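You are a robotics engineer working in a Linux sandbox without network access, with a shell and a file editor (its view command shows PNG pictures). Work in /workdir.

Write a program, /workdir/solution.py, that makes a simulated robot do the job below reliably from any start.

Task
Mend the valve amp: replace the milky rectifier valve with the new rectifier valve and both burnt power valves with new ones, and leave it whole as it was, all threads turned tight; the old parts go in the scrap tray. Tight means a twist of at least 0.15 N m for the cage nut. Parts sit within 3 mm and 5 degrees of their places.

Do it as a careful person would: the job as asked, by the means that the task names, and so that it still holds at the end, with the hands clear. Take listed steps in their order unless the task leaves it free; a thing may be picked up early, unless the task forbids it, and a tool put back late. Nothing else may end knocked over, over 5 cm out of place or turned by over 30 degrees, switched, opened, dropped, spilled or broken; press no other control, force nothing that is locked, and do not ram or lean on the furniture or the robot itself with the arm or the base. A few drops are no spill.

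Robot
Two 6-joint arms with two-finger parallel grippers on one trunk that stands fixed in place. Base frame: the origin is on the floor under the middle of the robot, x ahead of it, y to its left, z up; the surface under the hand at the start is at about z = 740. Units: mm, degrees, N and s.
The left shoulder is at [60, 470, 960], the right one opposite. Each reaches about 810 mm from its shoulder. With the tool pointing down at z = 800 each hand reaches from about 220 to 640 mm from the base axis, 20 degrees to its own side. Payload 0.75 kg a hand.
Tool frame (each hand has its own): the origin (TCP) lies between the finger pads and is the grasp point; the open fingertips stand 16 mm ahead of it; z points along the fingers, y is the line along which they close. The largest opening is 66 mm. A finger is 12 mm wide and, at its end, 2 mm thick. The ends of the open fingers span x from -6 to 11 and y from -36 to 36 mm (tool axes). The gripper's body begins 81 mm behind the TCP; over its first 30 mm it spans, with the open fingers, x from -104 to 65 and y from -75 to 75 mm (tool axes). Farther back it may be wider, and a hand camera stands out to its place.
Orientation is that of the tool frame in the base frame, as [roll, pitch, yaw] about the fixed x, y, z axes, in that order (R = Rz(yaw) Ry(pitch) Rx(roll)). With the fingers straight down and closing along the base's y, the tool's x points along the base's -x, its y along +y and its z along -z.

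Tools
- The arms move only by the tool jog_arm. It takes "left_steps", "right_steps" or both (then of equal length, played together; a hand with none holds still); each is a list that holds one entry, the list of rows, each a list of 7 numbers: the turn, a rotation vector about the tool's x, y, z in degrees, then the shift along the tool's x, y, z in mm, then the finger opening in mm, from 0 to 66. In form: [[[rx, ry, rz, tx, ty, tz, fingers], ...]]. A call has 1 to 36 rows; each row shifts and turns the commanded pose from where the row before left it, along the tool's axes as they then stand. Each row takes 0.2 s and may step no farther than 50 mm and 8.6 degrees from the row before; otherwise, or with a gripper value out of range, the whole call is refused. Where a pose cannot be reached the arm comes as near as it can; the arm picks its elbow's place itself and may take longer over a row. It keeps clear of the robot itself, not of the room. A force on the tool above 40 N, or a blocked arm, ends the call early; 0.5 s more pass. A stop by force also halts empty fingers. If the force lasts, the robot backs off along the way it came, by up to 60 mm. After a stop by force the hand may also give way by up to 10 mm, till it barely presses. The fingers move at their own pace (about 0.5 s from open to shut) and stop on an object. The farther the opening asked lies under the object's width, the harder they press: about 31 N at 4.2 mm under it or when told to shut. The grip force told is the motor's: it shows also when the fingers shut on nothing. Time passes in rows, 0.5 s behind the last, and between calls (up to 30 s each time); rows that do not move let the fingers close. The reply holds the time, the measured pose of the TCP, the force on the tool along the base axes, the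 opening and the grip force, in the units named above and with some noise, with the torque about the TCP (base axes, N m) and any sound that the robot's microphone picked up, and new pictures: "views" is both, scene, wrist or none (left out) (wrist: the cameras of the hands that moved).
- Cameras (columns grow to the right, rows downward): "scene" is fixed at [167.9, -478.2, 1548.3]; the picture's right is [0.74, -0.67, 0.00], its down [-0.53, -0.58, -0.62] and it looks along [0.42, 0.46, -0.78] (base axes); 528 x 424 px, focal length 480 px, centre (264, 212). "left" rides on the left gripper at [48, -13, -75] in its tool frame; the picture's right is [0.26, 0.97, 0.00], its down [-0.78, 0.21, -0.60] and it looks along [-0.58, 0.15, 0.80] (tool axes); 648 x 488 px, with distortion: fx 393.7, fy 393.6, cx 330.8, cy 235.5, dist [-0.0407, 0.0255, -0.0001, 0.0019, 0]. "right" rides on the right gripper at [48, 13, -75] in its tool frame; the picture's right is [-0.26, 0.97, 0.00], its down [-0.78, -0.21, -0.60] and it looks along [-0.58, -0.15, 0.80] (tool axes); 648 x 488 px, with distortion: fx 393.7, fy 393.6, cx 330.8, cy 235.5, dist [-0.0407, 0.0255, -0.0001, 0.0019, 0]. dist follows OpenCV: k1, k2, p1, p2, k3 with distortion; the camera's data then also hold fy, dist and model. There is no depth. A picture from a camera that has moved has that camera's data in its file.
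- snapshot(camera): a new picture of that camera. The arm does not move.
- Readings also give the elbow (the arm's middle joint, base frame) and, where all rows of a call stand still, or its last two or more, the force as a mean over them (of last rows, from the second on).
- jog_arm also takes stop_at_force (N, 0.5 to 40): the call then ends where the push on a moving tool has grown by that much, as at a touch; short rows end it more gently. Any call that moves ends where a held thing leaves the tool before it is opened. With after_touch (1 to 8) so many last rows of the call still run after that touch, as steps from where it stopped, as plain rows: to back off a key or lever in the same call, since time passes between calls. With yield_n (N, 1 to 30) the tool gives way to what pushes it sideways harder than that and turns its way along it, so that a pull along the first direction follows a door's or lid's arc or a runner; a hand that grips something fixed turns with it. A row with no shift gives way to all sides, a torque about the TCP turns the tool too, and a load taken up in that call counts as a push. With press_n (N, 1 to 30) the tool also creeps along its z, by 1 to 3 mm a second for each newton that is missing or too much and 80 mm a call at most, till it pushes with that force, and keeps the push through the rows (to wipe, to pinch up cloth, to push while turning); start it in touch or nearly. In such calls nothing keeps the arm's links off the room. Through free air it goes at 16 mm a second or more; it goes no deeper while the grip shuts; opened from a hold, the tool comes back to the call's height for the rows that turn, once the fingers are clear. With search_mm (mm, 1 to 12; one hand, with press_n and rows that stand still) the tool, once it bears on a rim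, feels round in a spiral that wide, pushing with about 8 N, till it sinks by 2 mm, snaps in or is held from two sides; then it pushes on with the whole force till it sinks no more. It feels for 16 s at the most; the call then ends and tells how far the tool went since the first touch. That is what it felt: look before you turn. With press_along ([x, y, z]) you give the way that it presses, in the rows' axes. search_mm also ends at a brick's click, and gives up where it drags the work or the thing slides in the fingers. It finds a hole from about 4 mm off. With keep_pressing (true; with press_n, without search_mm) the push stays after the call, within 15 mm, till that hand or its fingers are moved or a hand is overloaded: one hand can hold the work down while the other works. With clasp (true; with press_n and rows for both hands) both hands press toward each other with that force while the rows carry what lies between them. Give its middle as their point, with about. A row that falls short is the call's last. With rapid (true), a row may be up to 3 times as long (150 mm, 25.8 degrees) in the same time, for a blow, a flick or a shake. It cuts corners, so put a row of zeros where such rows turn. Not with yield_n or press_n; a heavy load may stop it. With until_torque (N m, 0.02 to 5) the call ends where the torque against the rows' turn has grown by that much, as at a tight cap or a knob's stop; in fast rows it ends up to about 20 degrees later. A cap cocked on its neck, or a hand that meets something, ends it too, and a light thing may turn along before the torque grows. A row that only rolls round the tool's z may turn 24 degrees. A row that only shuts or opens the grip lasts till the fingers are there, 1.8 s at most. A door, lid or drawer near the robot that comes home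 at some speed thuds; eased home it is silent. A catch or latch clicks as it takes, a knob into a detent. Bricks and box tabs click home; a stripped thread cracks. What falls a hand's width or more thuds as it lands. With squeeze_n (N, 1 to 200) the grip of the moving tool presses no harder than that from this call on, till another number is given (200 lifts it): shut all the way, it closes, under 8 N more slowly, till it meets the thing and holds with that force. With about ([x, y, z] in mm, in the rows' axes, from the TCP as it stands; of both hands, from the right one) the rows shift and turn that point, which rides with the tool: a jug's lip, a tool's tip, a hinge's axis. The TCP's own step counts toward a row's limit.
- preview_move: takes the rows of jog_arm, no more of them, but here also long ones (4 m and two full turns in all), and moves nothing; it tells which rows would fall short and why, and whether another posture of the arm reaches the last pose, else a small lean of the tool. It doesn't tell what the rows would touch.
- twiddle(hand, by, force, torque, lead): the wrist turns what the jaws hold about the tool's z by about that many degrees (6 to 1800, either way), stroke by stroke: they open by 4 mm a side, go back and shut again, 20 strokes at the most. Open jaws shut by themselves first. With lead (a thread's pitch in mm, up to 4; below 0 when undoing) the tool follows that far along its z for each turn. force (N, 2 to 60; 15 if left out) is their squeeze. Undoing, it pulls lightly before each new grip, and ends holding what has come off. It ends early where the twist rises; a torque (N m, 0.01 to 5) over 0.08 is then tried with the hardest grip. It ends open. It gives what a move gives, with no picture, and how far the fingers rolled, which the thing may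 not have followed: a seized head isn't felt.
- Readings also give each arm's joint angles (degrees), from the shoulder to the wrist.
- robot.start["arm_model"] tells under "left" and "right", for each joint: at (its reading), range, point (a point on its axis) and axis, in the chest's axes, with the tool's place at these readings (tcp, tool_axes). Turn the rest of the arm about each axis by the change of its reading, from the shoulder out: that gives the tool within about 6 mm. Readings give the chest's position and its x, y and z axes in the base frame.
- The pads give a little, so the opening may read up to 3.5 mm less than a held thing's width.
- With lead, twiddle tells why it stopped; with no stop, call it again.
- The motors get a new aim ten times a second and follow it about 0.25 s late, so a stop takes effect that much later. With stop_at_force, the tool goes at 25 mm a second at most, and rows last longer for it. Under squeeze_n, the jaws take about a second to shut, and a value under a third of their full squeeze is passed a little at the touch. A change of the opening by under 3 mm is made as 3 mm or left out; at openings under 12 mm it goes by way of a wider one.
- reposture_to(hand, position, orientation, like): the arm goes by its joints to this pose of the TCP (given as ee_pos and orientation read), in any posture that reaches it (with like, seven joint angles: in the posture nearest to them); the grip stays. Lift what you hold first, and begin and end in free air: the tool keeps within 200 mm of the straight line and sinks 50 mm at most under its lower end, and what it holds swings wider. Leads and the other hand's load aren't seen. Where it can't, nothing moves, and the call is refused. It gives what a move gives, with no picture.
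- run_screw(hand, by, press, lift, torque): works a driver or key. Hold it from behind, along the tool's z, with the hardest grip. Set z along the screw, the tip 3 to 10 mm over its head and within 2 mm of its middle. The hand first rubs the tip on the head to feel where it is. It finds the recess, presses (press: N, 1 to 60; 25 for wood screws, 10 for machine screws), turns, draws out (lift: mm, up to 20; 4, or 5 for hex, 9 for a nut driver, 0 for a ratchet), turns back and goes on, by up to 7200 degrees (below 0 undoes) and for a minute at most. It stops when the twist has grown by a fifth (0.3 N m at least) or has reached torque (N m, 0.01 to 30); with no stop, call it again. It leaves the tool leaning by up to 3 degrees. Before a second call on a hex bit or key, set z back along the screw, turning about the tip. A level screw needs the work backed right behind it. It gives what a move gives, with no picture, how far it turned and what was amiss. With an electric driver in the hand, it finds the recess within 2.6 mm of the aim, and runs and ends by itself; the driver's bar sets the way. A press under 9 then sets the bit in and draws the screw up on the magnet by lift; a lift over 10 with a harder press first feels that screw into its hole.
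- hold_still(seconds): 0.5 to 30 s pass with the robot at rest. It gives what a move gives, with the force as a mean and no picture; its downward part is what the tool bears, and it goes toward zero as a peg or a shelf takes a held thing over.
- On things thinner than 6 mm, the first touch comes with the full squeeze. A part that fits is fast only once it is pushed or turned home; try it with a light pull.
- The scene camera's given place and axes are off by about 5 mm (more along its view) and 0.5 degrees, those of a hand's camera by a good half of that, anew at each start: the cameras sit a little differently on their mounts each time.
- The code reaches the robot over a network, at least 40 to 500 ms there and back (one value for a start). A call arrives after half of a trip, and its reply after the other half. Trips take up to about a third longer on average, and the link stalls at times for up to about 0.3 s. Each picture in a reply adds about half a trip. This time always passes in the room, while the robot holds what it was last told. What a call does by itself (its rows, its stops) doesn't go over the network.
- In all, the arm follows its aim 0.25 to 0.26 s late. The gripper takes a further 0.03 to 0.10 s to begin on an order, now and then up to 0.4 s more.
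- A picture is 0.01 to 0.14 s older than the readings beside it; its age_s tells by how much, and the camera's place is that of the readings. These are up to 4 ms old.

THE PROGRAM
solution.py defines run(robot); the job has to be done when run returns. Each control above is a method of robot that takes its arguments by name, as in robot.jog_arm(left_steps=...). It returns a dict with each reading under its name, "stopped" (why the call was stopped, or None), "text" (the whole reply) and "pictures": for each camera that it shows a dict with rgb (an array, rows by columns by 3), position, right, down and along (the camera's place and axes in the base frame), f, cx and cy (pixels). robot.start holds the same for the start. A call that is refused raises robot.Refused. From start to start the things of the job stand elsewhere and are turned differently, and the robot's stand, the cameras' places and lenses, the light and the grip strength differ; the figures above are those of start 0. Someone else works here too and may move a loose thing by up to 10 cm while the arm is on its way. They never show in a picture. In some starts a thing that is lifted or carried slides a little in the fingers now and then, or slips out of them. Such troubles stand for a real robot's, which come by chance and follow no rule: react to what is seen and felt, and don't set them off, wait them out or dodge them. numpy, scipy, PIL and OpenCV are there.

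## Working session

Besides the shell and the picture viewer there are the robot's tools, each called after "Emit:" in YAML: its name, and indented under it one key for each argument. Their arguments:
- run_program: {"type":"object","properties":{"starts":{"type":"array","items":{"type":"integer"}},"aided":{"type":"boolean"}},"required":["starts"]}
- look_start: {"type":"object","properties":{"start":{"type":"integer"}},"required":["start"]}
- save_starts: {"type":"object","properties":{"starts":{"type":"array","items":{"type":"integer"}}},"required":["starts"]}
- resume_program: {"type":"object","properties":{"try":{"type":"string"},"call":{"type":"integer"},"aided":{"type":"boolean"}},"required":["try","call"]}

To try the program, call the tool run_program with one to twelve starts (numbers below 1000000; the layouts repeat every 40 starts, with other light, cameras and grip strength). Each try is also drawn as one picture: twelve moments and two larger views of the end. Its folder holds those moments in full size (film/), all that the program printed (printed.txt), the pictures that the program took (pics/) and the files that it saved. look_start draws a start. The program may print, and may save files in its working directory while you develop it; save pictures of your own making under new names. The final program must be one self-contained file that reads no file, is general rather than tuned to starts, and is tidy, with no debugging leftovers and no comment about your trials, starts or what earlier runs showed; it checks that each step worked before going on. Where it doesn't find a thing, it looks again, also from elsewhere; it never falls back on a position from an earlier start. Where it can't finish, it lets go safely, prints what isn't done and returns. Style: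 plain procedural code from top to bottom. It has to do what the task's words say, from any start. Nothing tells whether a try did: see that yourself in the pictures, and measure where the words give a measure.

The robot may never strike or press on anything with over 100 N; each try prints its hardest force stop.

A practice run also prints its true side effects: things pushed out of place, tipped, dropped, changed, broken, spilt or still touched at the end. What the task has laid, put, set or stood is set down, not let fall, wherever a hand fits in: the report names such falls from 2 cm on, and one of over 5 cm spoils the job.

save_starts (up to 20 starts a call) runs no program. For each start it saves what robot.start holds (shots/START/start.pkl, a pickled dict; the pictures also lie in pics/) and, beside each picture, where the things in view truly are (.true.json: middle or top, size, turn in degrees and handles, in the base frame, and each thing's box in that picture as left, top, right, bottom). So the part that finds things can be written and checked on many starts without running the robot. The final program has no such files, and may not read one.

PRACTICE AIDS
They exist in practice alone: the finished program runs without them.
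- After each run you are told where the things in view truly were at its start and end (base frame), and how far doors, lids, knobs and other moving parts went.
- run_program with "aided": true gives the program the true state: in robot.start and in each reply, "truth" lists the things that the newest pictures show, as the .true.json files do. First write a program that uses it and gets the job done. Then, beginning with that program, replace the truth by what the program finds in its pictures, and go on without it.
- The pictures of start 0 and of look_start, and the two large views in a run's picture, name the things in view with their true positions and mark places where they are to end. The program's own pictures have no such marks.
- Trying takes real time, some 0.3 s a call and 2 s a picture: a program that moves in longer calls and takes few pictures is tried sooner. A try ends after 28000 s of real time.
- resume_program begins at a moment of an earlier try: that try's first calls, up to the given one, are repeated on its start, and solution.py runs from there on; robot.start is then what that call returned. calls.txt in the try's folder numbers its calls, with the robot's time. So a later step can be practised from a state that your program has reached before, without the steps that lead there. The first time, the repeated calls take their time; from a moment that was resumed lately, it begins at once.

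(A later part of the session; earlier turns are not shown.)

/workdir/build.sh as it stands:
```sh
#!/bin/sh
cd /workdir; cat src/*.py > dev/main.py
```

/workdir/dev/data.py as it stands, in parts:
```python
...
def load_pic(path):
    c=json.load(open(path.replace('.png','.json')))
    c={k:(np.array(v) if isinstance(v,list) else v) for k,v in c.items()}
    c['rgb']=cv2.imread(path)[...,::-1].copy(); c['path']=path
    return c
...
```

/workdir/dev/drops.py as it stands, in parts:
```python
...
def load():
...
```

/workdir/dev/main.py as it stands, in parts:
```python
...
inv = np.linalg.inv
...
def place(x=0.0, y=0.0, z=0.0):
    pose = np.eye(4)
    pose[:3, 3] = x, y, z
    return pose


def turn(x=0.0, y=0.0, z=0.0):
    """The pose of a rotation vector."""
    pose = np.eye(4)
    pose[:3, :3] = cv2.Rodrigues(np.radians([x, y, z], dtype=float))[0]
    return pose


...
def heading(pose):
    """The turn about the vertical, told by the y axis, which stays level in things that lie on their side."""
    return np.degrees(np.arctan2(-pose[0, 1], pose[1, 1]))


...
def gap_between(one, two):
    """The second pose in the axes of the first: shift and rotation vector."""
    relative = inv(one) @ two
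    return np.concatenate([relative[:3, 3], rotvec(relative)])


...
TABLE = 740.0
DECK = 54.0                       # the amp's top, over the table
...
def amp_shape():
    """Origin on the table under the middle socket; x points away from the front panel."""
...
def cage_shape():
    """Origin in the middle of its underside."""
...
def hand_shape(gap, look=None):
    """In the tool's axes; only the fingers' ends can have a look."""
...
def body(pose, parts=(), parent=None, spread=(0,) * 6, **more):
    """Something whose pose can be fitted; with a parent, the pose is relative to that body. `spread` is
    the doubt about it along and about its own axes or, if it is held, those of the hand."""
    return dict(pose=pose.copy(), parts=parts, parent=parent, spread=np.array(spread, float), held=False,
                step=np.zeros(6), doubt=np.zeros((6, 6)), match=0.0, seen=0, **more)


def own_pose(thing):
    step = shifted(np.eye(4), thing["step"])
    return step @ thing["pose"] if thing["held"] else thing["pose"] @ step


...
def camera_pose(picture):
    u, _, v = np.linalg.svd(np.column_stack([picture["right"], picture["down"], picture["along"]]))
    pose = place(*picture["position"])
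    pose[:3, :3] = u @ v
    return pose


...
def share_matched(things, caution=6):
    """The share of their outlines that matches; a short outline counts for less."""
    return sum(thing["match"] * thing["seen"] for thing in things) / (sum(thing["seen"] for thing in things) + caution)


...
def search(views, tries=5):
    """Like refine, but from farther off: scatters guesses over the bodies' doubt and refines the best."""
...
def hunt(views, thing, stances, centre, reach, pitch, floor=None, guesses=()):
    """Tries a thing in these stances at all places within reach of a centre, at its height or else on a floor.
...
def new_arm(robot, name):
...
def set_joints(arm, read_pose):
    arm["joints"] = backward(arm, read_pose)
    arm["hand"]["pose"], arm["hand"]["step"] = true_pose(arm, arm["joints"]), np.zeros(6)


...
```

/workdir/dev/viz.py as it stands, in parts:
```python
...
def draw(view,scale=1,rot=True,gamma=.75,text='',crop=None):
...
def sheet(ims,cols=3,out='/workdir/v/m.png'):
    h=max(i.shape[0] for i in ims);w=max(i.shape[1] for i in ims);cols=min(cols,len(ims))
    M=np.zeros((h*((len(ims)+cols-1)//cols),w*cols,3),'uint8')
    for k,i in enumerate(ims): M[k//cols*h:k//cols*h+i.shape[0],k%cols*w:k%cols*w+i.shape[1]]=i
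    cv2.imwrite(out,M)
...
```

```bash
cd /workdir && ls runs/054_start147 runs/054_start147/pics | head -60 && head -30 runs/054_start147/calls.txt | cut -c1-220 && cat runs/054_start147/pics/010_left.json && cat dev/sol_survey.py && cat dev/hook.py | head -120
```

```text
runs/054_start147:
calls.txt
film
film.png
pics
printed.txt
solution.py

runs/054_start147/pics:
000_left.json
000_left.png
000_right.json
000_right.png
000_scene.json
000_scene.png
004_left.json
004_left.png
006_left.json
006_left.png
008_left.json
008_left.png
010_left.json
010_left.png
014_left.json
014_left.png
016_left.json
016_left.png
019_left.json
019_left.png
020_left.json
020_left.png
1 3.6 s jog_arm
2 5.5 s jog_arm
3 5.8 s snapshot
4 7.9 s jog_arm
5 8.2 s snapshot
6 10.3 s jog_arm
7 10.7 s snapshot
8 11.9 s snapshot
9 26.0 s jog_arm
10 27.9 s jog_arm
11 28.5 s snapshot
12 30.6 s jog_arm
13 30.9 s snapshot
14 33.0 s jog_arm
15 33.4 s snapshot
16 34.6 s snapshot
17 45.0 s jog_arm
18 46.4 s hold_still
19 47.8 s hold_still
20 48.9 s jog_arm
21 50.3 s hold_still
22 51.7 s hold_still
23 52.8 s jog_arm
24 54.2 s hold_still
25 55.6 s hold_still
26 56.8 s jog_arm
27 58.2 s hold_still
28 59.6 s hold_still
29 60.8 s jog_arm
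30 62.1 s hold_still
{"position": [255.9, 88.4, 1131.5], "right": [0.2629, 0.9642, -0.0365], "down": [0.6996, -0.1645, 0.6954], "along": [0.6644, -0.2083, -0.7178], "f": 393.7, "cx": 330.8, "cy": 235.5, "fy": 393.6, "dist": [-0.0407, 0.0255, -0.0001, 0.0019, 0], "model": "radial", "age_s": 0.038}import sys; sys.path.insert(0,'/workdir/dev')
import hook
import main as m
def run(robot):
    print({k:robot.start[k] for k in('left_ee_pos','right_ee_pos','left_orientation','right_orientation')})
    robot=hook.Robot(robot)
    _note=m.note
    def note(arm,r):
        if 'out of reach' in r.get('text',''): hook.tr('TEXT',r['text'][:900])
        _note(arm,r)
    m.note=note
    m.STEPS[:]=m.STEPS[:1]
    m.run(robot)
"""dev harness: logs calls, saves overlays of all fits, checkpoints"""
import sys, pickle, time, os, glob, cv2, numpy as np
import main as m, viz
np.set_printoptions(precision=1,suppress=True,linewidth=220)
S=dict(calls=0,looks=0,robot=None,t=0,views=None,obs=[],base=0)
_tr=open('trace.txt','a')
def tr(*a): print(f"[{S['calls']} {S['t']:.0f}s]",*a,file=_tr,flush=True)
def say(*a): print(f"[{S['calls']}]",*a); tr(*a)
class Robot:
    def __init__(s,r): s._r=r; s.start=r.start; s.Refused=r.Refused; S['robot']=s
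    def __reduce__(s): return (get_robot,())
    def __getattr__(s,n):
        f=getattr(s._r,n)
        def call(**k):
            r=f(**k); S['calls']+=1; S['t']=r.get('t',S['t']); S['reply']=r
            if r.get('truth'): S['truth']=r['truth']
            if n!='snapshot':
                h=k.get('hand') or ('left' if 'left_steps' in k else 'right')
                rows=k.get(h+'_steps',[[]])[0]
                extra={a:b for a,b in r.items() if not a.startswith(('left_','right_','chest','left joints','right joints')) and a not in('stopped','text','t','pictures','truth')}
                tr(S.get('why') if n=='jog_arm' else n,h[0],len(rows),{a:b for a,b in k.items() if 'steps' not in a and a not in ('views','hand')} or '',np.array(r[h+'_ee_pos']),'F',np.array(r.get(h+'_mean force',r[h+'_wrist_force'])),'Tz',r[h+'_wrist_torque'][2],'gap',r[h+'_finger_gap'],r['stopped'] or '',extra or '')
            return r
        return call
def get_robot(): return S['robot']
_refine=m.refine
def refine(views,*a,**k):
    S['views']=views; return _refine(views,*a,**k)
m.refine=refine
def name_of(cell,t):
    for k,v in cell.items():
        if v is t and k!='lost': return k
        if isinstance(v,list) and k!='things':
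            for i,w in enumerate(v):
                if w is t: return f'{k}{i}'
    return '?'
def save_views(tag):
    key=(S['calls'],tuple(np.round(m.world_pose(t)[:3,3],2).tobytes() for t in S['views'][0][2]))
    if key==S.get('saved'): return
    S['saved']=key
    for i,v in enumerate(S['views']):
        cv2.imwrite(f"fit_{S['calls']:03d}_{i}.jpg",viz.draw(v,text=f"{S['calls']} {tag}"),[1,92])
_fix=m.fix
def fix(*a,**k):
    if sys._getframe(1).f_code.co_name=='find_amp': save_views('find_amp')
    if S.get('pending'): save_views(S['pending']); S['pending']=None
    return _fix(*a,**k)
m.fix=fix
_look=m.look
def look(cell,arms,loose=(),*a,**k):
    t=time.time(); before=[m.where(x) for x in arms]; lb=[x['pose'] for x,_ in loose]
    caller=sys._getframe(1).f_code.co_name
    S['pending']=caller; S['raw']=''
    ok=_look(cell,arms,loose,*a,**k)
    tr('LOOK',caller,'ok' if ok else 'FAILED',f"amp {cell['amp']['match']:.2f}/{cell['amp']['seen']}",*[f"{x['name'][0]}{m.gap_between(b,m.where(x))}" for x,b in zip(arms,before)],
       *[f"{name_of(cell,x)} {x['match']:.2f}/{x['seen']} d{m.gap_between(b,x['pose'])}" for (x,_),b in zip(loose,lb)],f'{time.time()-t:.1f}s')
    S['pending']=None
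    if caller=='tighten_nut': truth('cage nut')
    if not ok: print(f"[{S['calls']}] look failed in",caller)
    S['obs'].append(dict(call=S['calls'],caller=caller,ok=ok,amp=cell['amp']['pose'],seen=cell['amp']['seen']*cell['amp']['match'],
        arms={x['name']:dict(joints=x['joints'],pose=m.where(x),gap=x['gap'],mount=x['camera']['pose'],doubt=x['hand']['doubt'].copy()) for x in arms},
        hands={n:(m.where(cell[n]),cell[n]['gap']) for n in('left','right')},
        things={name_of(cell,x):m.world_pose(x) for x in S['views'][0][2]}))
    pickle.dump(S['obs'],open('obs.pkl','wb'))
    return ok
m.look=look
def checkpoint(cell,name):
    for a in 'left','right': cell[a].pop('picture',None)
    pickle.dump(({k:v for k,v in cell.items() if k!='stop'},S['calls']),open(f'ck_{name}.pkl','wb')); tr('checkpoint',name)
def restore(run,name):
    old,S['calls']=pickle.load(open(f'/workdir/runs/{run}/ck_{name}.pkl','rb'))
    L,R=old['left'],old['right']
    cell=dict(left=L,right=R,lost=None,things=[L['hand'],R['hand'],m.body(np.eye(4),m.stand_shape())])
    amp=old['amp']; amp['parts']=m.amp_shape(); m.list_things(cell,amp)
    for a in L,R: a['hand']['parts']=m.hand_shape(a['gap'])
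    pairs=[(old[k],cell[k]) for k in('tray','holder','cage','nut')]+list(zip(old['new'],cell['new']))+[p for p in zip(old['old'],cell['old']) if 'seat' in p[0]]
    conv=lambda t: next((n for o,n in pairs if o is t),t)
    for o,n in pairs: n.update(pose=o['pose'],parent=conv(o['parent']),held=o['held'],well_held=o.get('well_held',True))
    for a in L,R: a['load']=conv(a['load'])
    cell['lost']=conv(old.get('lost'))
    return cell
def go_on(robot,cell,first,last=99,recover=False):
    if recover:
        try: m.recover(cell)
        except m.Trouble as e: say('Trouble in first recover',e)
    for text,*step in m.STEPS[first:last]:
        if not m.attempt(robot,cell,*step): say('Not done',text); return False
    return True
def rel(cell,pose): return m.gap_between(cell['amp']['pose'],pose)
def snap(robot,cam): return robot.snapshot(camera=cam)
def truth(*words):
    for t in S.get('truth',[]):
        if any(w in t['name'] for w in words): tr('  truth',t['name'],t.get('centre',t.get('top')),t.get('yaw'),t.get('tilt'))

_play=m.play
S['plays']=[]
def play(arm,steps,*a,**k):
    S['why']=stack()
    res=_play(arm,steps,*a,**k)
    S['plays'].append(dict(call=S['calls'],name=arm['name'],aim=m.backward(arm,arm['aim']),steps=steps[-3:],joints=arm['joints'],force=arm['force'],lag=arm['lag'].copy(),warp=arm['warp'].copy(),caller=S['why']))
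    pickle.dump(S['plays'],open('plays.pkl','wb'))
    return res
def stack():
    f=sys._getframe(2); n=[]
    while f and f.f_code.co_filename.endswith('main.py'): n.append(f.f_code.co_name); f=f.f_back
    return '<'.join([x for x in n if x!='follow'][:2])
m.play=play

_cal=m.calibrate_camera
def calibrate_camera(arm):
    ok=_cal(arm); tr('CAL',arm['name'],ok,m.gap_between(arm['told_mount'],arm['camera']['pose']),[round(v[2][0]['match'],2) for v in S['views']]); return ok
m.calibrate_camera=calibrate_camera
_home=m.check_home
def check_home(cell,arms,thing,home,spread):
    _home(cell,arms,thing,home,spread); tr('HOME',name_of(cell,thing),m.gap_between(home,thing['pose']))
m.check_home=check_home
def told(t):
    P=m.world_pose(t); return f"{m.carry(P,m.middle_of(t))} {m.heading(P):.0f}/{m.lean(P):.0f}"
_hunt=m.hunt
def hunt(views,thing,*a,**k):
    t=time.time(); _hunt(views,thing,*a,**k)
```

```bash
cd /workdir && cat dev/dry.py && cat /tmp/two.sh && ls dev && cat dev/viz.py | head -80
```

```text
"""kinematic dry run of the job: ideal arms, looks always succeed"""
import sys,pickle,time,json,glob; sys.path.insert(0,'/workdir/dev')
import main as m; from main import *
np.set_printoptions(precision=0,suppress=True,linewidth=200)
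def holder_of(s):
    for f in glob.glob(f'/workdir/shots/{s}/pics/*.true.json'):
        j=json.load(open(f)); j=j if isinstance(j,list) else j.get('things',j)
        for t in j:
            if t['name']=='valve holder': return upright(*t['centre'][:2],740,t['yaw']+90)
    return upright(545,-307,740,-6)
LOG=[]; CELL=[None]; CHECK=False; WIDTH={'left':0,'right':0}
def play(arm,steps,rest=2,**k):
    f=sys._getframe(1); n=[]
    while f and f.f_code.co_filename.endswith('main.py'): n.append(f.f_code.co_name); f=f.f_back
    poses=[true_pose(arm,j) for j,_ in steps]
    c=clearance(CELL[0],arm,poses).min() if CHECK else 0
    set_joints(arm,forward(arm,steps[-1][0])); arm['aim']=forward(arm,steps[-1][0]); arm['grip']=steps[-1][1]
    arm['gap']=max(steps[-1][1],WIDTH[arm['name']]); arm['hand']['parts']=hand_shape(arm['gap']); arm['force']=np.zeros(3); arm['heard']='snap'
    LOG.append(f"{arm['name'][0]} {'<'.join(x for x in n if x!='follow')} n={len(steps)} top={max(p[2,3] for p in poses):.0f} {where(arm)[:3,3]} q{arm['joints']} c={c:.0f}")
def look(cell,arms,loose=(),*a,**k):
    for t in cell['things']: t['match'],t['seen']=1,100
    return True
def find(cell,t):
    t['pose']=HOLDER[0] if t is cell['holder'] else TRAY[0]
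    park(cell,other_arm(cell,t['arm'])); assert peer(cell,t['arm'],t['pose'][:3,3],330)
_lift=m.lift
def lift(arm,t,g,*a): WIDTH[arm['name']]=width_at(t,g)-1.6; return _lift(arm,t,g,*a)
def pull(arm,h,most): move(arm,up(where(arm),h)); return True
def lower(arm,pose,most=15): move(arm,pose)
def find_amp(cell,arm):
    travel(cell, arm, facing(arm, (520, 0, TABLE + 40), -30 * arm["side"], 8, 450))
    return inv(place(501,-50,740))@where(arm),place(501,-50,740)
m.play=play; m.look=look; m.lift=lift; m.pull=pull; m.lower=lower; m.learn_lag=lambda *a:None; m.find_amp=find_amp; m.learn_warp=lambda a:None; m.find=find
m.push=lambda arm,poses,f,p=None: move(arm,up(poses[-1],-3))
m.twirl=lambda arm,nut,way,r,t: (move(arm,world_pose(nut)@NUT_GRIP),way>0)[1]
_ap=m.approach; GR=[]
def approach(cell,arm,t,g):
    P=world_pose(t)@g
    GR.append(f"{arm['name'][0]}.{t['name'][:3]} {heading(g):.0f}/{180-lean(g):.0f}:{ease(arm,P,P@place(z=-70),*[x@g for x in t['goals'] if t.get('well_held')]):.0f}/{clearance(cell,arm,[P],opening_for(t,g),[t])[0]:.0f}"); return _ap(cell,arm,t,g)
m.approach=approach
_rel=m.release
def release(arm,parent=None):
    t=arm['load']
    if t is not None and parent is None: GR.append(f"down@{world_pose(t)[:2,3]}/{lean(world_pose(t)):.0f}")
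    _rel(arm,parent)
m.release=release
HOLDER=[None]; TRAY=[place(537,230,740)]
def dry(start,rng=None,after=None,steps=None):
    class R: pass
    r=R(); r.start=pickle.load(open(f'/workdir/shots/{start}/start.pkl','rb'))
    arms=new_arm(r,'left'),new_arm(r,'right')
    cell=CELL[0]=dict(left=arms[0],right=arms[1],lost=None,things=[a['hand'] for a in arms]+[body(np.eye(4),stand_shape())]); LOG.clear(); GR.clear(); HOLDER[0]=holder_of(start)
    for a in arms:
        a['lag']*=0
        if rng is not None: a['warp'][:9]=rng.normal(size=9)*[1.5,.8,1,3.5,2,2.5,12,10,3]; set_joints(a,forward(a,a['joints']))
    for k,(text,step,*args) in enumerate(STEPS[:steps]):
        try:
            step(cell,*args)
            if after: after(cell,k)
        except Trouble as t: return f'{text}: {t} | '+LOG[-1]
if __name__=='__main__':
    for s in range(int(sys.argv[1]),40,int(sys.argv[2])):
        t=time.time(); print(s,holder_of(s)[:2,3],round(heading(holder_of(s))),dry(s,np.random.default_rng(s),steps=12),*(GR if s<2 else GR[7:]),f'{time.time()-t:.0f}s',flush=True)
export OMP_NUM_THREADS=1 OPENBLAS_NUM_THREADS=1; f=$1; shift; (timeout 570 python3 $f 0 2 "$@" > /tmp/s0.txt 2>&1 &  timeout 570 python3 $f 1 2 "$@" > /tmp/s1.txt 2>&1; wait); cat /tmp/s0.txt /tmp/s1.txt | sort -k2,2
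__pycache__
amp1.py
amp2.py
ba0.py
ba1.py
cagefit.py
cams0.pkl
cams1.pkl
chk.py
coarse.py
collect.py
corr1.py
data.py
dims.pkl
dims2.pkl
drops.py
dry.py
ev.py
fing.py
fing2.py
fing3.py
grasp.py
hook.py
hull.py
kin.py
main.py
matestat.py
models.py
moved.py
nutmap.py
nutset.pkl
nutset.py
reach.py
reach2.py
rig.py
scan.py
seektest.py
show.py
slides.py
sol_drop.py
sol_full.py
sol_nutoff.py
sol_peek.py
sol_res.py
sol_survey.py
sol_twist.py
startkeys.pkl
stiff.py
t_find.py
t_kin.py
tf3.py
tf4.py
tf5.py
truefit.pkl
truefit.py
truefit2.pkl
truefit3.pkl
unwrap.py
viz.py
zoom.py
import main as m, cv2, numpy as np
from data import load_run, load_pic, rgb, rundir
def draw(view,scale=1,rot=True,gamma=.75,text='',crop=None):
    pic,cam,things=view
    im=((pic['rgb'][...,::-1]/255.)**gamma*255).astype('uint8')
    im=cv2.resize(im,None,fx=scale,fy=scale,interpolation=cv2.INTER_CUBIC)
    for rim in m.outlines(pic,cam,things,4.0 if scale<2 else 3.):
        m.find_edges(rim,2); ok=rim['clear']*(abs(m.misfit(rim))<1.2)>.3
        for p,o in zip(m.rim_pixels(rim),ok):
            cv2.circle(im,tuple(int(a) for a in np.rint(((p+.5)*scale-.5)*16)),16,(0,255,0) if o else (255,0,255),-1,cv2.LINE_AA,4)
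    if crop is not None:
        c=m.project(pic,m.carry(m.inv(m.world_pose(cam)),np.array(crop[0],float)))*scale; w=crop[1]
        im=cv2.getRectSubPix(im,(w,w),(float(round(c[0])),float(round(c[1]))))
    if rot and 'dist' in pic: im=im[::-1,::-1].copy()
    cv2.putText(im,text,(4,14),0,.5,(0,255,255),1,cv2.LINE_AA)
    return im
def sheet(ims,cols=3,out='/workdir/v/m.png'):
    h=max(i.shape[0] for i in ims);w=max(i.shape[1] for i in ims);cols=min(cols,len(ims))
    M=np.zeros((h*((len(ims)+cols-1)//cols),w*cols,3),'uint8')
    for k,i in enumerate(ims): M[k//cols*h:k//cols*h+i.shape[0],k%cols*w:k%cols*w+i.shape[1]]=i
    cv2.imwrite(out,M)
def pic_of(r,h):
    p=dict(r['pictures'][h]); 
    if 'rgb' not in p: p['rgb']=rgb(p)
    return p
def read(r,h):
    P=m.place(*r[h+'_ee_pos']); P[:3,:3]=m.Rotation.from_euler('xyz',r[h+'_orientation'],degrees=True).as_matrix(); return P
def fitdims(make,dims,names,rounds=(4,3,2,2),sig=3.):
    """make(dims) sets the parts of all bodies and returns the views; fits named dims and all free poses"""
    for reach in rounds:
        views=make(dims); free=m.moving_parts(views)
        rims=[r for v in views for r in m.outlines(*v,4.)]
        for r in rims: m.find_edges(r,reach)
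        # which part and which weights each point belongs to
        for r in rims:
            own=[]
            for P in r['points']: own.append(None)
            A=np.concatenate([s['points'][s['ends'][:,0]] for s in r['thing']['parts']]);B=np.concatenate([s['points'][s['ends'][:,1]] for s in r['thing']['parts']])
            off=np.cumsum([0]+[len(s['points']) for s in r['thing']['parts']])
            E=np.concatenate([s['ends']+o for s,o in zip(r['thing']['parts'],off)])
            D=B-A;L=(D*D).sum(1)+1e-12
            t=np.clip(((r['points'][:,None]-A)*D).sum(2)/L,0,1)
            d=np.linalg.norm(r['points'][:,None]-A-t[...,None]*D,axis=2);k=d.argmin(1)
            r['ij']=E[k];r['t']=t[np.arange(len(k)),k][:,None]
        def setpts():
            for r in rims:
                P=np.concatenate([s['points'] for s in r['thing']['parts']])
                r['points']=P[r['ij'][:,0]]*(1-r['t'])+P[r['ij'][:,1]]*r['t']
        meas=lambda: np.concatenate([m.misfit(r) for r in rims])
        e=meas(); cols=[]
        offs=np.cumsum([0]+[len(r['points']) for r in rims])
        def dep(t,b):
            while t is not None:
                if t is b: return True
                t=t['parent']
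            return False
        for b,a in free:
            b['step'][a]+=.01; c=np.zeros(len(e))
            for r,o,o2 in zip(rims,offs,offs[1:]):
                if dep(r['camera'],b) or dep(r['thing'],b): c[o:o2]=(m.misfit(r)-e[o:o2])*b['spread'][a]/.01
            b['step'][a]-=.01; cols.append(c)
        for n in names:
            d=dict(dims);d[n]+=.02;make(d);setpts();cols.append((meas()-e)/.02*sig)
        make(dims);setpts()
        J=np.array(cols).T;clear=np.concatenate([r['clear'] for r in rims])
        known=np.r_[[b['step'][a]/b['spread'][a] for b,a in free],np.zeros(len(names))];x=np.zeros(J.shape[1])
        for sc in reach*np.array([.6,.4,.3,.25,.25,.25]):
            w=clear/(1+((e+J@x)/sc)**2)**2;H=J.T*w@J+np.eye(len(x));x=-np.linalg.solve(H,J.T@(w*e)+known)
        for (b,a),v in zip(free,x): b['step'][a]+=v*b['spread'][a]
        for n,v in zip(names,x[len(free):]): dims[n]+=v*sig
        sd=np.sqrt(np.diag(np.linalg.inv(H)))[len(free):]*sig
        res=e+J@x
    print('inl',(clear*(abs(res)<1.2)).sum()/len(e),'mad',np.median(abs(res[clear>.5])))
    print(', '.join(f'{n}={dims[n]:.2f}({s:.2f})' for n,s in zip(names,sd)))
    return make(dims)
```

```bash
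cd /workdir && cat dev/data.py | head -40; ls runs | wc -l; ls runs | tail -50 | tr '\n' ' '; for r in runs/054_start14*; do echo $r $(ls $r/pics/*.png | head -12 | xargs -n1 basename | tr '\n' ' '); done
```

```text
import numpy as np, pickle, glob, json, os, cv2
from kin import *
np.set_printoptions(precision=2,suppress=True,linewidth=200)
def rundir(n): return glob.glob(f'/workdir/runs/{int(n):03d}_*')[0]
def load_pic(path):
    c=json.load(open(path.replace('.png','.json')))
    c={k:(np.array(v) if isinstance(v,list) else v) for k,v in c.items()}
    c['rgb']=cv2.imread(path)[...,::-1].copy(); c['path']=path
    return c
def load_run(n):
    d=rundir(n); log=pickle.load(open(d+'/log.pkl','rb'))
    files={c:sorted(glob.glob(f'{d}/pics/*_{c}.png')) for c in ('left','right','scene')}
    for r in log:
        for c,p in r['pictures'].items():
            p['path']=files[c].pop(0)
    return log
def rgb(p): return cv2.imread(p['path'])[...,::-1].copy()
def campose(c):
    R=np.column_stack([c['right'],c['down'],c['along']]); u,_,v=np.linalg.svd(R)
    return T(u@v,c['position'])
def proj(c,C,P):
    Q=(np.asarray(P,float).reshape(-1,3)-C[:3,3])@C[:3,:3]
    x=Q[:,0]/Q[:,2];y=Q[:,1]/Q[:,2]
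    k1,k2,p1,p2,k3=c.get('dist',np.zeros(5)); r2=x*x+y*y; k=1+k1*r2+k2*r2*r2
    xd=x*k+2*p1*x*y+p2*(r2+2*x*x); yd=y*k+p1*(r2+2*y*y)+2*p2*x*y
    return np.stack([c['f']*xd+c['cx'],c.get('fy',c['f'])*yd+c['cy']],1)
def nudge(M,v,about=None):
    R=Rot.from_rotvec(np.radians(v[3:6])).as_matrix(); a=M[:3,3] if about is None else about
    return T(R@M[:3,:3],a+R@(M[:3,3]-a)+v[:3])
def load_obs(n):
    d=rundir(n); obs=pickle.load(open(d+'/obs.pkl','rb'))
    files={c:sorted(glob.glob(f'{d}/pics/*_{c}.png')) for c in ('left','right')}
    for o in obs[::-1]:
        for c in o['arms']: o['arms'][c]['path']=files[c].pop()
    return {o['call']:o for o in obs}
153
044_start108 044_start109 045_start110 045_start111 045_start112 045_start113 045_start114 045_start115 045_start116 045_start117 045_start118 045_start119 046_start117 047_start120 047_start121 047_start122 047_start123 047_start124 047_start125 047_start126 047_start127 047_start128 047_start129 048_start125 049_start125 050_start125 051_start125 052_start125 053_start130 053_start131 053_start132 053_start133 053_start134 053_start135 053_start136 053_start137 053_start138 053_start139 054_start140 054_start141 054_start142 054_start143 054_start144 054_start145 054_start146 054_start147 054_start148 054_start149 056_start147 057_start147 runs/054_start140 000_left.png 000_right.png 000_scene.png 004_left.png 006_left.png 008_left.png 009_left.png 014_right.png 016_right.png 019_right.png 020_right.png 024_left.png
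runs/054_start141 000_left.png 000_right.png 000_scene.png 004_left.png 006_left.png 008_left.png 010_left.png 014_right.png 016_right.png 019_right.png 020_right.png 024_left.png
runs/054_start142 000_left.png 000_right.png 000_scene.png 004_left.png 006_left.png 008_left.png 009_left.png 013_right.png 015_right.png 018_right.png 019_right.png 023_left.png
runs/054_start143 000_left.png 000_right.png 000_scene.png 004_left.png 006_left.png 008_left.png 009_left.png 013_right.png 015_right.png 018_right.png 019_right.png 023_left.png
runs/054_start144 000_left.png 000_right.png 000_scene.png 004_left.png 006_left.png 008_left.png 009_left.png 013_right.png 015_right.png 017_right.png 018_right.png 023_left.png
runs/054_start145 000_left.png 000_right.png 000_scene.png 004_left.png 006_left.png 008_left.png 009_left.png 014_right.png 016_right.png 019_right.png 020_right.png 024_left.png
runs/054_start146 000_left.png 000_right.png 000_scene.png 004_left.png 006_left.png 008_left.png 009_left.png 014_right.png 016_right.png 019_right.png 020_right.png 024_left.png
runs/054_start147 000_left.png 000_right.png 000_scene.png 004_left.png 006_left.png 008_left.png 010_left.png 014_left.png 016_left.png 019_left.png 020_left.png
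runs/054_start148 000_left.png 000_right.png 000_scene.png 004_left.png 006_left.png 008_left.png 009_left.png 014_right.png 016_right.png 019_right.png 020_right.png 024_left.png
runs/054_start149 000_left.png 000_right.png 000_scene.png 004_left.png 006_left.png 008_left.png 009_left.png 014_right.png 016_right.png 019_right.png 020_right.png 024_left.png
```

View /workdir/runs/054_start147/pics/010_left.png

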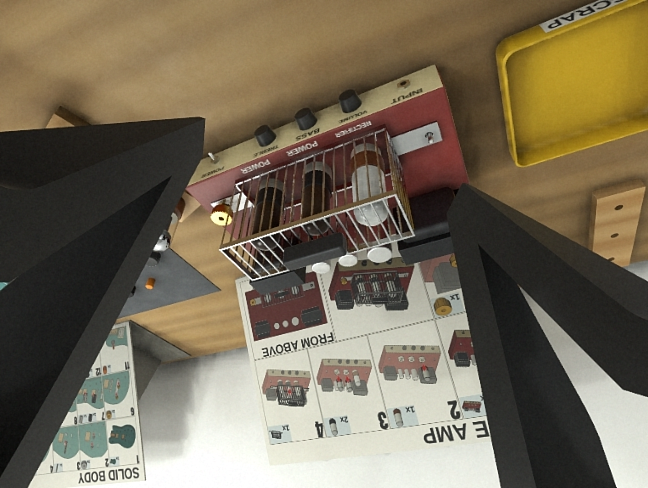

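```bash
cd /workdir && ./build.sh && cat > dev/replay_amp.py <<'EOF'
"""replays the first amp hunt of recorded runs"""
import sys,glob,os,time,pickle; sys.path.insert(0,'/workdir/dev')
import main as m; from main import *
from data import load_pic
import viz
np.set_printoptions(precision=1,suppress=True,linewidth=200)
S0=pickle.load(open('/workdir/shots/0/start.pkl','rb'))
def cases():
    out=[]
    for d in sorted(glob.glob('/workdir/runs/0[45]*')):
        n=int(os.path.basename(d)[:3])
        if n not in (44,45,47,53,54): continue
        for name in 'left','right':
            f=sorted(glob.glob(f'{d}/pics/*_{name}.png'))
            if len(f)>4: out.append((d,name,f[:5]))
    return out
def setup(d,name,f):
    class R: pass
    r=R(); r.start=S0
    arm=new_arm(r,name)
    key=f'/tmp/cal_{os.path.basename(d)}_{name}.pkl'
    if os.path.exists(key): arm['camera']['pose']=pickle.load(open(key,'rb'))
    else:
        shots=[(load_pic(p),g) for p,g in zip(f[:4],(66,20,42,66))]
        camera = body(arm["told_mount"], spread=[3.5] * 3 + [0.4] * 3)
        fingers = [body(np.eye(4), hand_shape(gap, (-1, 0, -2))) for _, gap in shots]
        search([(picture, camera, [pair]) for (picture, _), pair in zip(shots, fingers)], 8)
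        arm["camera"]["pose"] = own_pose(camera); pickle.dump(arm['camera']['pose'],open(key,'wb'))
    picture=load_pic(f[4])
    arm['hand']['parts']=hand_shape(66)
    set_joints(arm, camera_pose(picture) @ inv(arm["told_mount"]))
    return arm,picture
def base(arm,picture):
    amp = body(np.eye(4), amp_shape())
    cage = body(place(z=DECK), cage_shape(), amp)
    arm["hand"]["spread"] = np.array([6, 6, 6, 3, 3, 1.0])
    stances = [turn(z=yaw) for yaw in range(-30, 31, 4)]
    views=[(picture, arm["camera"], [arm["hand"], amp, cage])]
    hunt(views, amp, stances, (520, 0, TABLE), 170, 10)
    return views,amp,cage
def tell(arm,amp,cage): return f"{amp['match']:.2f}/{amp['seen']} {cage['match']:.2f} both {share_matched([amp,cage]):.2f} {own_pose(amp)[:2,3]} {heading(own_pose(amp)):.0f} h{arm['hand']['step']}"
if __name__=='__main__':
    for d,name,f in cases()[int(sys.argv[1])::int(sys.argv[2])]:
        t=time.time()
        arm,picture=setup(d,name,f)
        views,amp,cage=base(arm,picture)
        print('x',os.path.basename(d),name[0],tell(arm,amp,cage),f'{time.time()-t:.0f}s',flush=True)
EOF
sh /tmp/two.sh dev/replay_amp.py | cut -c3- | awk '{print}' | sort -k6,6n | head -40
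```

```text
047_start120 l 0.60/239 0.76 both 0.65 [525.4 -62.5] 0 h[-4.2  6.4 -1.5  2.5  1.7 -0.6] 8s
054_start143 l 0.70/244 0.58 both 0.65 [508.9 -26.3] -5 h[ 2.6  8.7 -4.3  3.5 -0.9 -0.9] 9s
045_start118 r 0.65/246 0.76 both 0.68 [532.1 -52.4] -1 h[-11.3  -2.6   2.4   0.9   2.4  -0.2] 8s
044_start103 l 0.73/242 0.70 both 0.71 [508.8 -27.3] -5 h[ 3.2  9.9 -4.6  3.5 -0.9 -1.1] 9s
044_start106 l 0.89/258 0.70 both 0.81 [507.8 -40.9] 2 h[-2.2  2.7 -1.2  1.3  1.4 -0.3] 9s
044_start107 l 0.85/245 0.83 both 0.83 [493.8  -1.1] 9 h[17.3 -8.6 -5.5 -3.3 -4.4  0.5] 9s
045_start114 r 0.92/261 0.71 both 0.83 [513.4 -18.6] 4 h[-14.    6.    3.9  -3.7   1.5  -1.1] 8s
053_start134 l 0.84/236 0.84 both 0.83 [487.1 -35.8] -3 h[12.7  2.2 -3.6  0.7 -2.6 -0.3] 9s
044_start100 l 0.88/253 0.80 both 0.84 [506.3 -49.6] -0 h[-5.1  2.1 -0.8  1.3  1.2 -0.5] 9s
044_start101 l 0.85/227 0.85 both 0.84 [512.5 -47.8] 2 h[-10.8   2.6   2.1  -4.3  -4.3  -0.7] 10s
044_start109 l 0.89/255 0.77 both 0.84 [512.8 -48.9] 2 h[-10.1   3.8  -1.7   0.8   1.8  -0.4] 8s
045_start116 l 0.86/240 0.83 both 0.84 [493.9 -48.6] 1 h[ 4.  -4.6  0.7 -2.5  0.3  0.5] 9s
045_start116 r 0.91/258 0.74 both 0.84 [518.5 -32.8] -0 h[-15.5  -4.7   7.4  -0.6   4.    0.1] 9s
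044_start102 l 0.87/249 0.84 both 0.85 [506.1 -48.7] 2 h[-5.9  1.2 -0.  -0.7  0.9 -0.1] 9s
044_start103 r 0.88/254 0.85 both 0.85 [486.7 -41.1] 3 h[ 7.8  5.9 -0.3  1.7 -0.8 -0.2] 9s
045_start110 r 0.88/255 0.83 both 0.85 [501.7 -23. ] 2 h[-7.5 17.4 -1.3 -3.7 -0.9 -1.7] 9s
047_start128 l 0.87/254 0.84 both 0.85 [500.5 -42. ] -1 h[ 1.6  2.2 -3.5  1.  -1.3 -0.6] 9s
045_start111 r 0.95/246 0.72 both 0.86 [521.2  -9.6] 6 h[-17.8   5.6   2.2  -6.1   1.9  -0.9] 9s
045_start117 r 0.90/257 0.81 both 0.86 [506.7 -58.3] -2 h[-3.1 -4.4 -1.7 -0.9 -0.2  0.3] 9s
047_start120 r 0.88/263 0.85 both 0.86 [505.4 -46.9] -2 h[-10.3   5.2   3.4   3.8  -2.2   0.5] 8s
047_start124 l 0.87/243 0.89 both 0.86 [507.5 -28.5] 4 h[-4.2 -0.   0.4 -4.4 -3.4  0.3] 9s
047_start126 l 0.87/243 0.88 both 0.86 [493.4 -42.7] -1 h[ 6.   1.  -2.  -0.2 -1.   0. ] 9s
047_start128 r 0.89/255 0.84 both 0.86 [511.3 -41. ] -1 h[-11.4  -5.    2.   -0.8   2.7  -0.2] 9s
054_start145 r 0.90/256 0.83 both 0.86 [508.6 -37.6] 2 h[-7.2  8.4  0.3 -3.5 -0.9 -0.6] 9s
044_start104 l 0.90/245 0.86 both 0.87 [506.2 -51.1] 0 h[-4.1  4.1 -0.7  1.1  2.3 -0.2] 8s
044_start107 r 0.90/257 0.87 both 0.87 [498.9 -34.5] -0 h[-4.6  4.8  0.5  0.3  2.  -0.4] 9s
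045_start114 l 0.90/249 0.85 both 0.87 [501.8 -33.9] 2 h[ 4.8  3.5 -1.7  0.3 -0.7 -0.4] 8s
045_start117 l 0.88/254 0.90 both 0.87 [511.3 -17.5] 4 h[ 6.1  8.4 -7.1  3.9 -0.6 -0.8] 9s
045_start118 l 0.89/240 0.89 both 0.87 [499.  -51.4] -0 h[-0.3  2.5 -0.8  0.   1.2 -0.1] 9s
047_start121 r 0.89/265 0.86 both 0.87 [501.1 -56.2] 2 h[ 3.7 -4.1 -3.  -1.  -1.8  0.5] 9s
047_start122 r 0.92/261 0.82 both 0.87 [500.9 -31.2] 2 h[-6.7 14.6  1.3 -1.  -1.4 -1. ] 9s
047_start125 r 0.90/266 0.85 both 0.87 [499.8 -49.4] -1 h[-0.2 -0.9 -2.9 -0.1  0.4 -0.2] 9s
053_start130 r 0.89/251 0.86 both 0.87 [513.5 -22.1] 3 h[-16.9  10.4   1.   -5.    1.3  -1.4] 9s
053_start132 l 0.89/252 0.88 both 0.87 [501.5 -52.5] 0 h[ -4.1 -10.4  -4.4   3.1  -1.    0.9] 9s
053_start133 l 0.88/243 0.90 both 0.87 [507.9 -41.1] 2 h[-2.2  2.8 -2.6  2.   1.4 -0.3] 9s
053_start138 l 0.89/261 0.87 both 0.87 [503.2 -25.1] 3 h[ 7.1  4.  -4.9  2.  -0.9 -0.4] 9s
053_start139 l 0.87/224 0.91 both 0.87 [484.5 -56.5] -0 h[ 3.  -7.6 -1.1 -3.9 -0.5  0.6] 10s
054_start141 l 0.89/227 0.88 both 0.87 [505.3 -46.1] 1 h[-8.9 -1.5 -0.8 -5.  -3.6  0.1] 9s
054_start143 r 0.90/255 0.87 both 0.87 [493.  -40.4] 3 h[ 3.5  2.6  0.1  1.5 -0.7 -0.5] 9s
054_start146 l 0.89/259 0.85 both 0.87 [507.9 -41.4] 2 h[-1.8  3.3 -1.   1.1  1.2 -0.4] 9s
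```

```bash
cd /workdir && cat /tmp/s0.txt /tmp/s1.txt | wc -l; grep -h 147 /tmp/s0.txt /tmp/s1.txt; cat > /tmp/v1.py <<'EOF'
import sys; sys.path.insert(0,'/workdir/dev')
from replay_amp import *
want=[('047_start120','left'),('054_start143','left'),('045_start118','right'),('044_start103','left'),('054_start147','left'),('044_start106','left')]
ims=[]
for d,name,f in cases():
    if (os.path.basename(d),name) in want:
        arm,picture=setup(d,name,f)
        views,amp,cage=base(arm,picture)
        print(d,name,tell(arm,amp,cage), 'cal',gap_between(arm['told_mount'],arm['camera']['pose']))
        ims.append(viz.draw(views[0],text=os.path.basename(d)+name))
        for k in range(3):
            search(views); print('   again',tell(arm,amp,cage))
viz.sheet(ims,3)
EOF
python3 /tmp/v1.py
```

```text
99
x 054_start147 l 0.89/240 0.88 both 0.87 [494.8  -0.8] 9 h[18.6 -9.6 -4.8 -3.4 -4.5  0.6] 9s
/workdir/runs/044_start103 left 0.73/242 0.70 both 0.71 [508.8 -27.3] -5 h[ 3.2  9.9 -4.6  3.5 -0.9 -1.1] cal [ 0.7 -0.3 -3.6 -0.1 -0.1 -0. ]
   again 0.74/240 0.65 both 0.69 [509.1 -27.1] -5 h[ 3.4  9.6 -5.1  3.5 -1.  -1. ]
   again 0.73/240 0.65 both 0.69 [509.  -27.2] -5 h[ 3.4  9.6 -5.   3.5 -1.  -1. ]
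   again 0.73/240 0.65 both 0.69 [509.  -27.2] -5 h[ 3.4  9.6 -5.   3.5 -1.  -1. ]
/workdir/runs/044_start106 left 0.89/258 0.70 both 0.81 [507.8 -40.9] 2 h[-2.2  2.7 -1.2  1.3  1.4 -0.3] cal [-0.3 -0.   1.7  0.1 -0.2 -0.4]
   again 0.88/258 0.68 both 0.80 [507.9 -41. ] 2 h[-2.2  2.7 -1.1  1.3  1.4 -0.3]
   again 0.88/259 0.68 both 0.80 [507.8 -40.9] 2 h[-2.2  2.7 -1.1  1.3  1.4 -0.3]
   again 0.89/258 0.68 both 0.80 [507.9 -41. ] 2 h[-2.2  2.7 -1.1  1.3  1.4 -0.3]
/workdir/runs/045_start118 right 0.65/246 0.76 both 0.68 [532.1 -52.4] -1 h[-11.3  -2.6   2.4   0.9   2.4  -0.2] cal [ 0.  -0.1  1.6 -0.   0.  -0.1]
   again 0.65/246 0.76 both 0.68 [532.1 -52.4] -1 h[-11.3  -2.6   2.4   0.9   2.4  -0.2]
   again 0.64/246 0.76 both 0.68 [532.1 -52.4] -1 h[-11.3  -2.6   2.4   0.9   2.4  -0.2]
   again 0.65/246 0.76 both 0.68 [532.1 -52.4] -1 h[-11.3  -2.6   2.5   0.9   2.4  -0.2]
/workdir/runs/047_start120 left 0.60/239 0.76 both 0.65 [525.4 -62.5] 0 h[-4.2  6.4 -1.5  2.5  1.7 -0.6] cal [-0.8 -0.6 -0.7  0.  -0.1  0.1]
   again 0.70/249 0.80 both 0.72 [520.6 -60.9] -0 h[-11.1   7.8   0.7   2.8   3.4  -0.8]
   again 0.70/249 0.79 both 0.72 [520.6 -60.8] -0 h[-11.1   7.8   0.7   2.8   3.4  -0.8]
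   again 0.70/249 0.80 both 0.72 [520.6 -60.8] -0 h[-11.1   7.8   0.7   2.8   3.4  -0.8]
/workdir/runs/054_start143 left 0.70/244 0.58 both 0.65 [508.9 -26.3] -5 h[ 2.6  8.7 -4.3  3.5 -0.9 -0.9] cal [ 0.4 -2.4 -0.2  0.2 -0.1 -0. ]
   again 0.72/244 0.56 both 0.65 [509.  -26.5] -5 h[ 2.8  8.8 -4.4  3.5 -1.  -0.9]
   again 0.72/244 0.56 both 0.65 [509.  -26.5] -5 h[ 2.8  8.8 -4.4  3.5 -1.  -0.9]
   again 0.72/244 0.56 both 0.65 [509.  -26.5] -5 h[ 2.8  8.8 -4.4  3.5 -1.  -0.9]
/workdir/runs/054_start147 left 0.89/240 0.88 both 0.87 [494.8  -0.8] 9 h[18.6 -9.6 -4.8 -3.4 -4.5  0.6] cal [-0.3 -0.  -0.8  0.3 -0.1 -0.2]
   again 0.89/240 0.89 both 0.88 [494.8  -0.8] 9 h[18.6 -9.6 -4.8 -3.4 -4.5  0.6]
   again 0.89/240 0.89 both 0.88 [494.8  -0.8] 9 h[18.6 -9.6 -4.8 -3.4 -4.5  0.6]
   again 0.89/240 0.89 both 0.88 [494.8  -0.8] 9 h[18.6 -9.6 -4.8 -3.4 -4.5  0.6]
```

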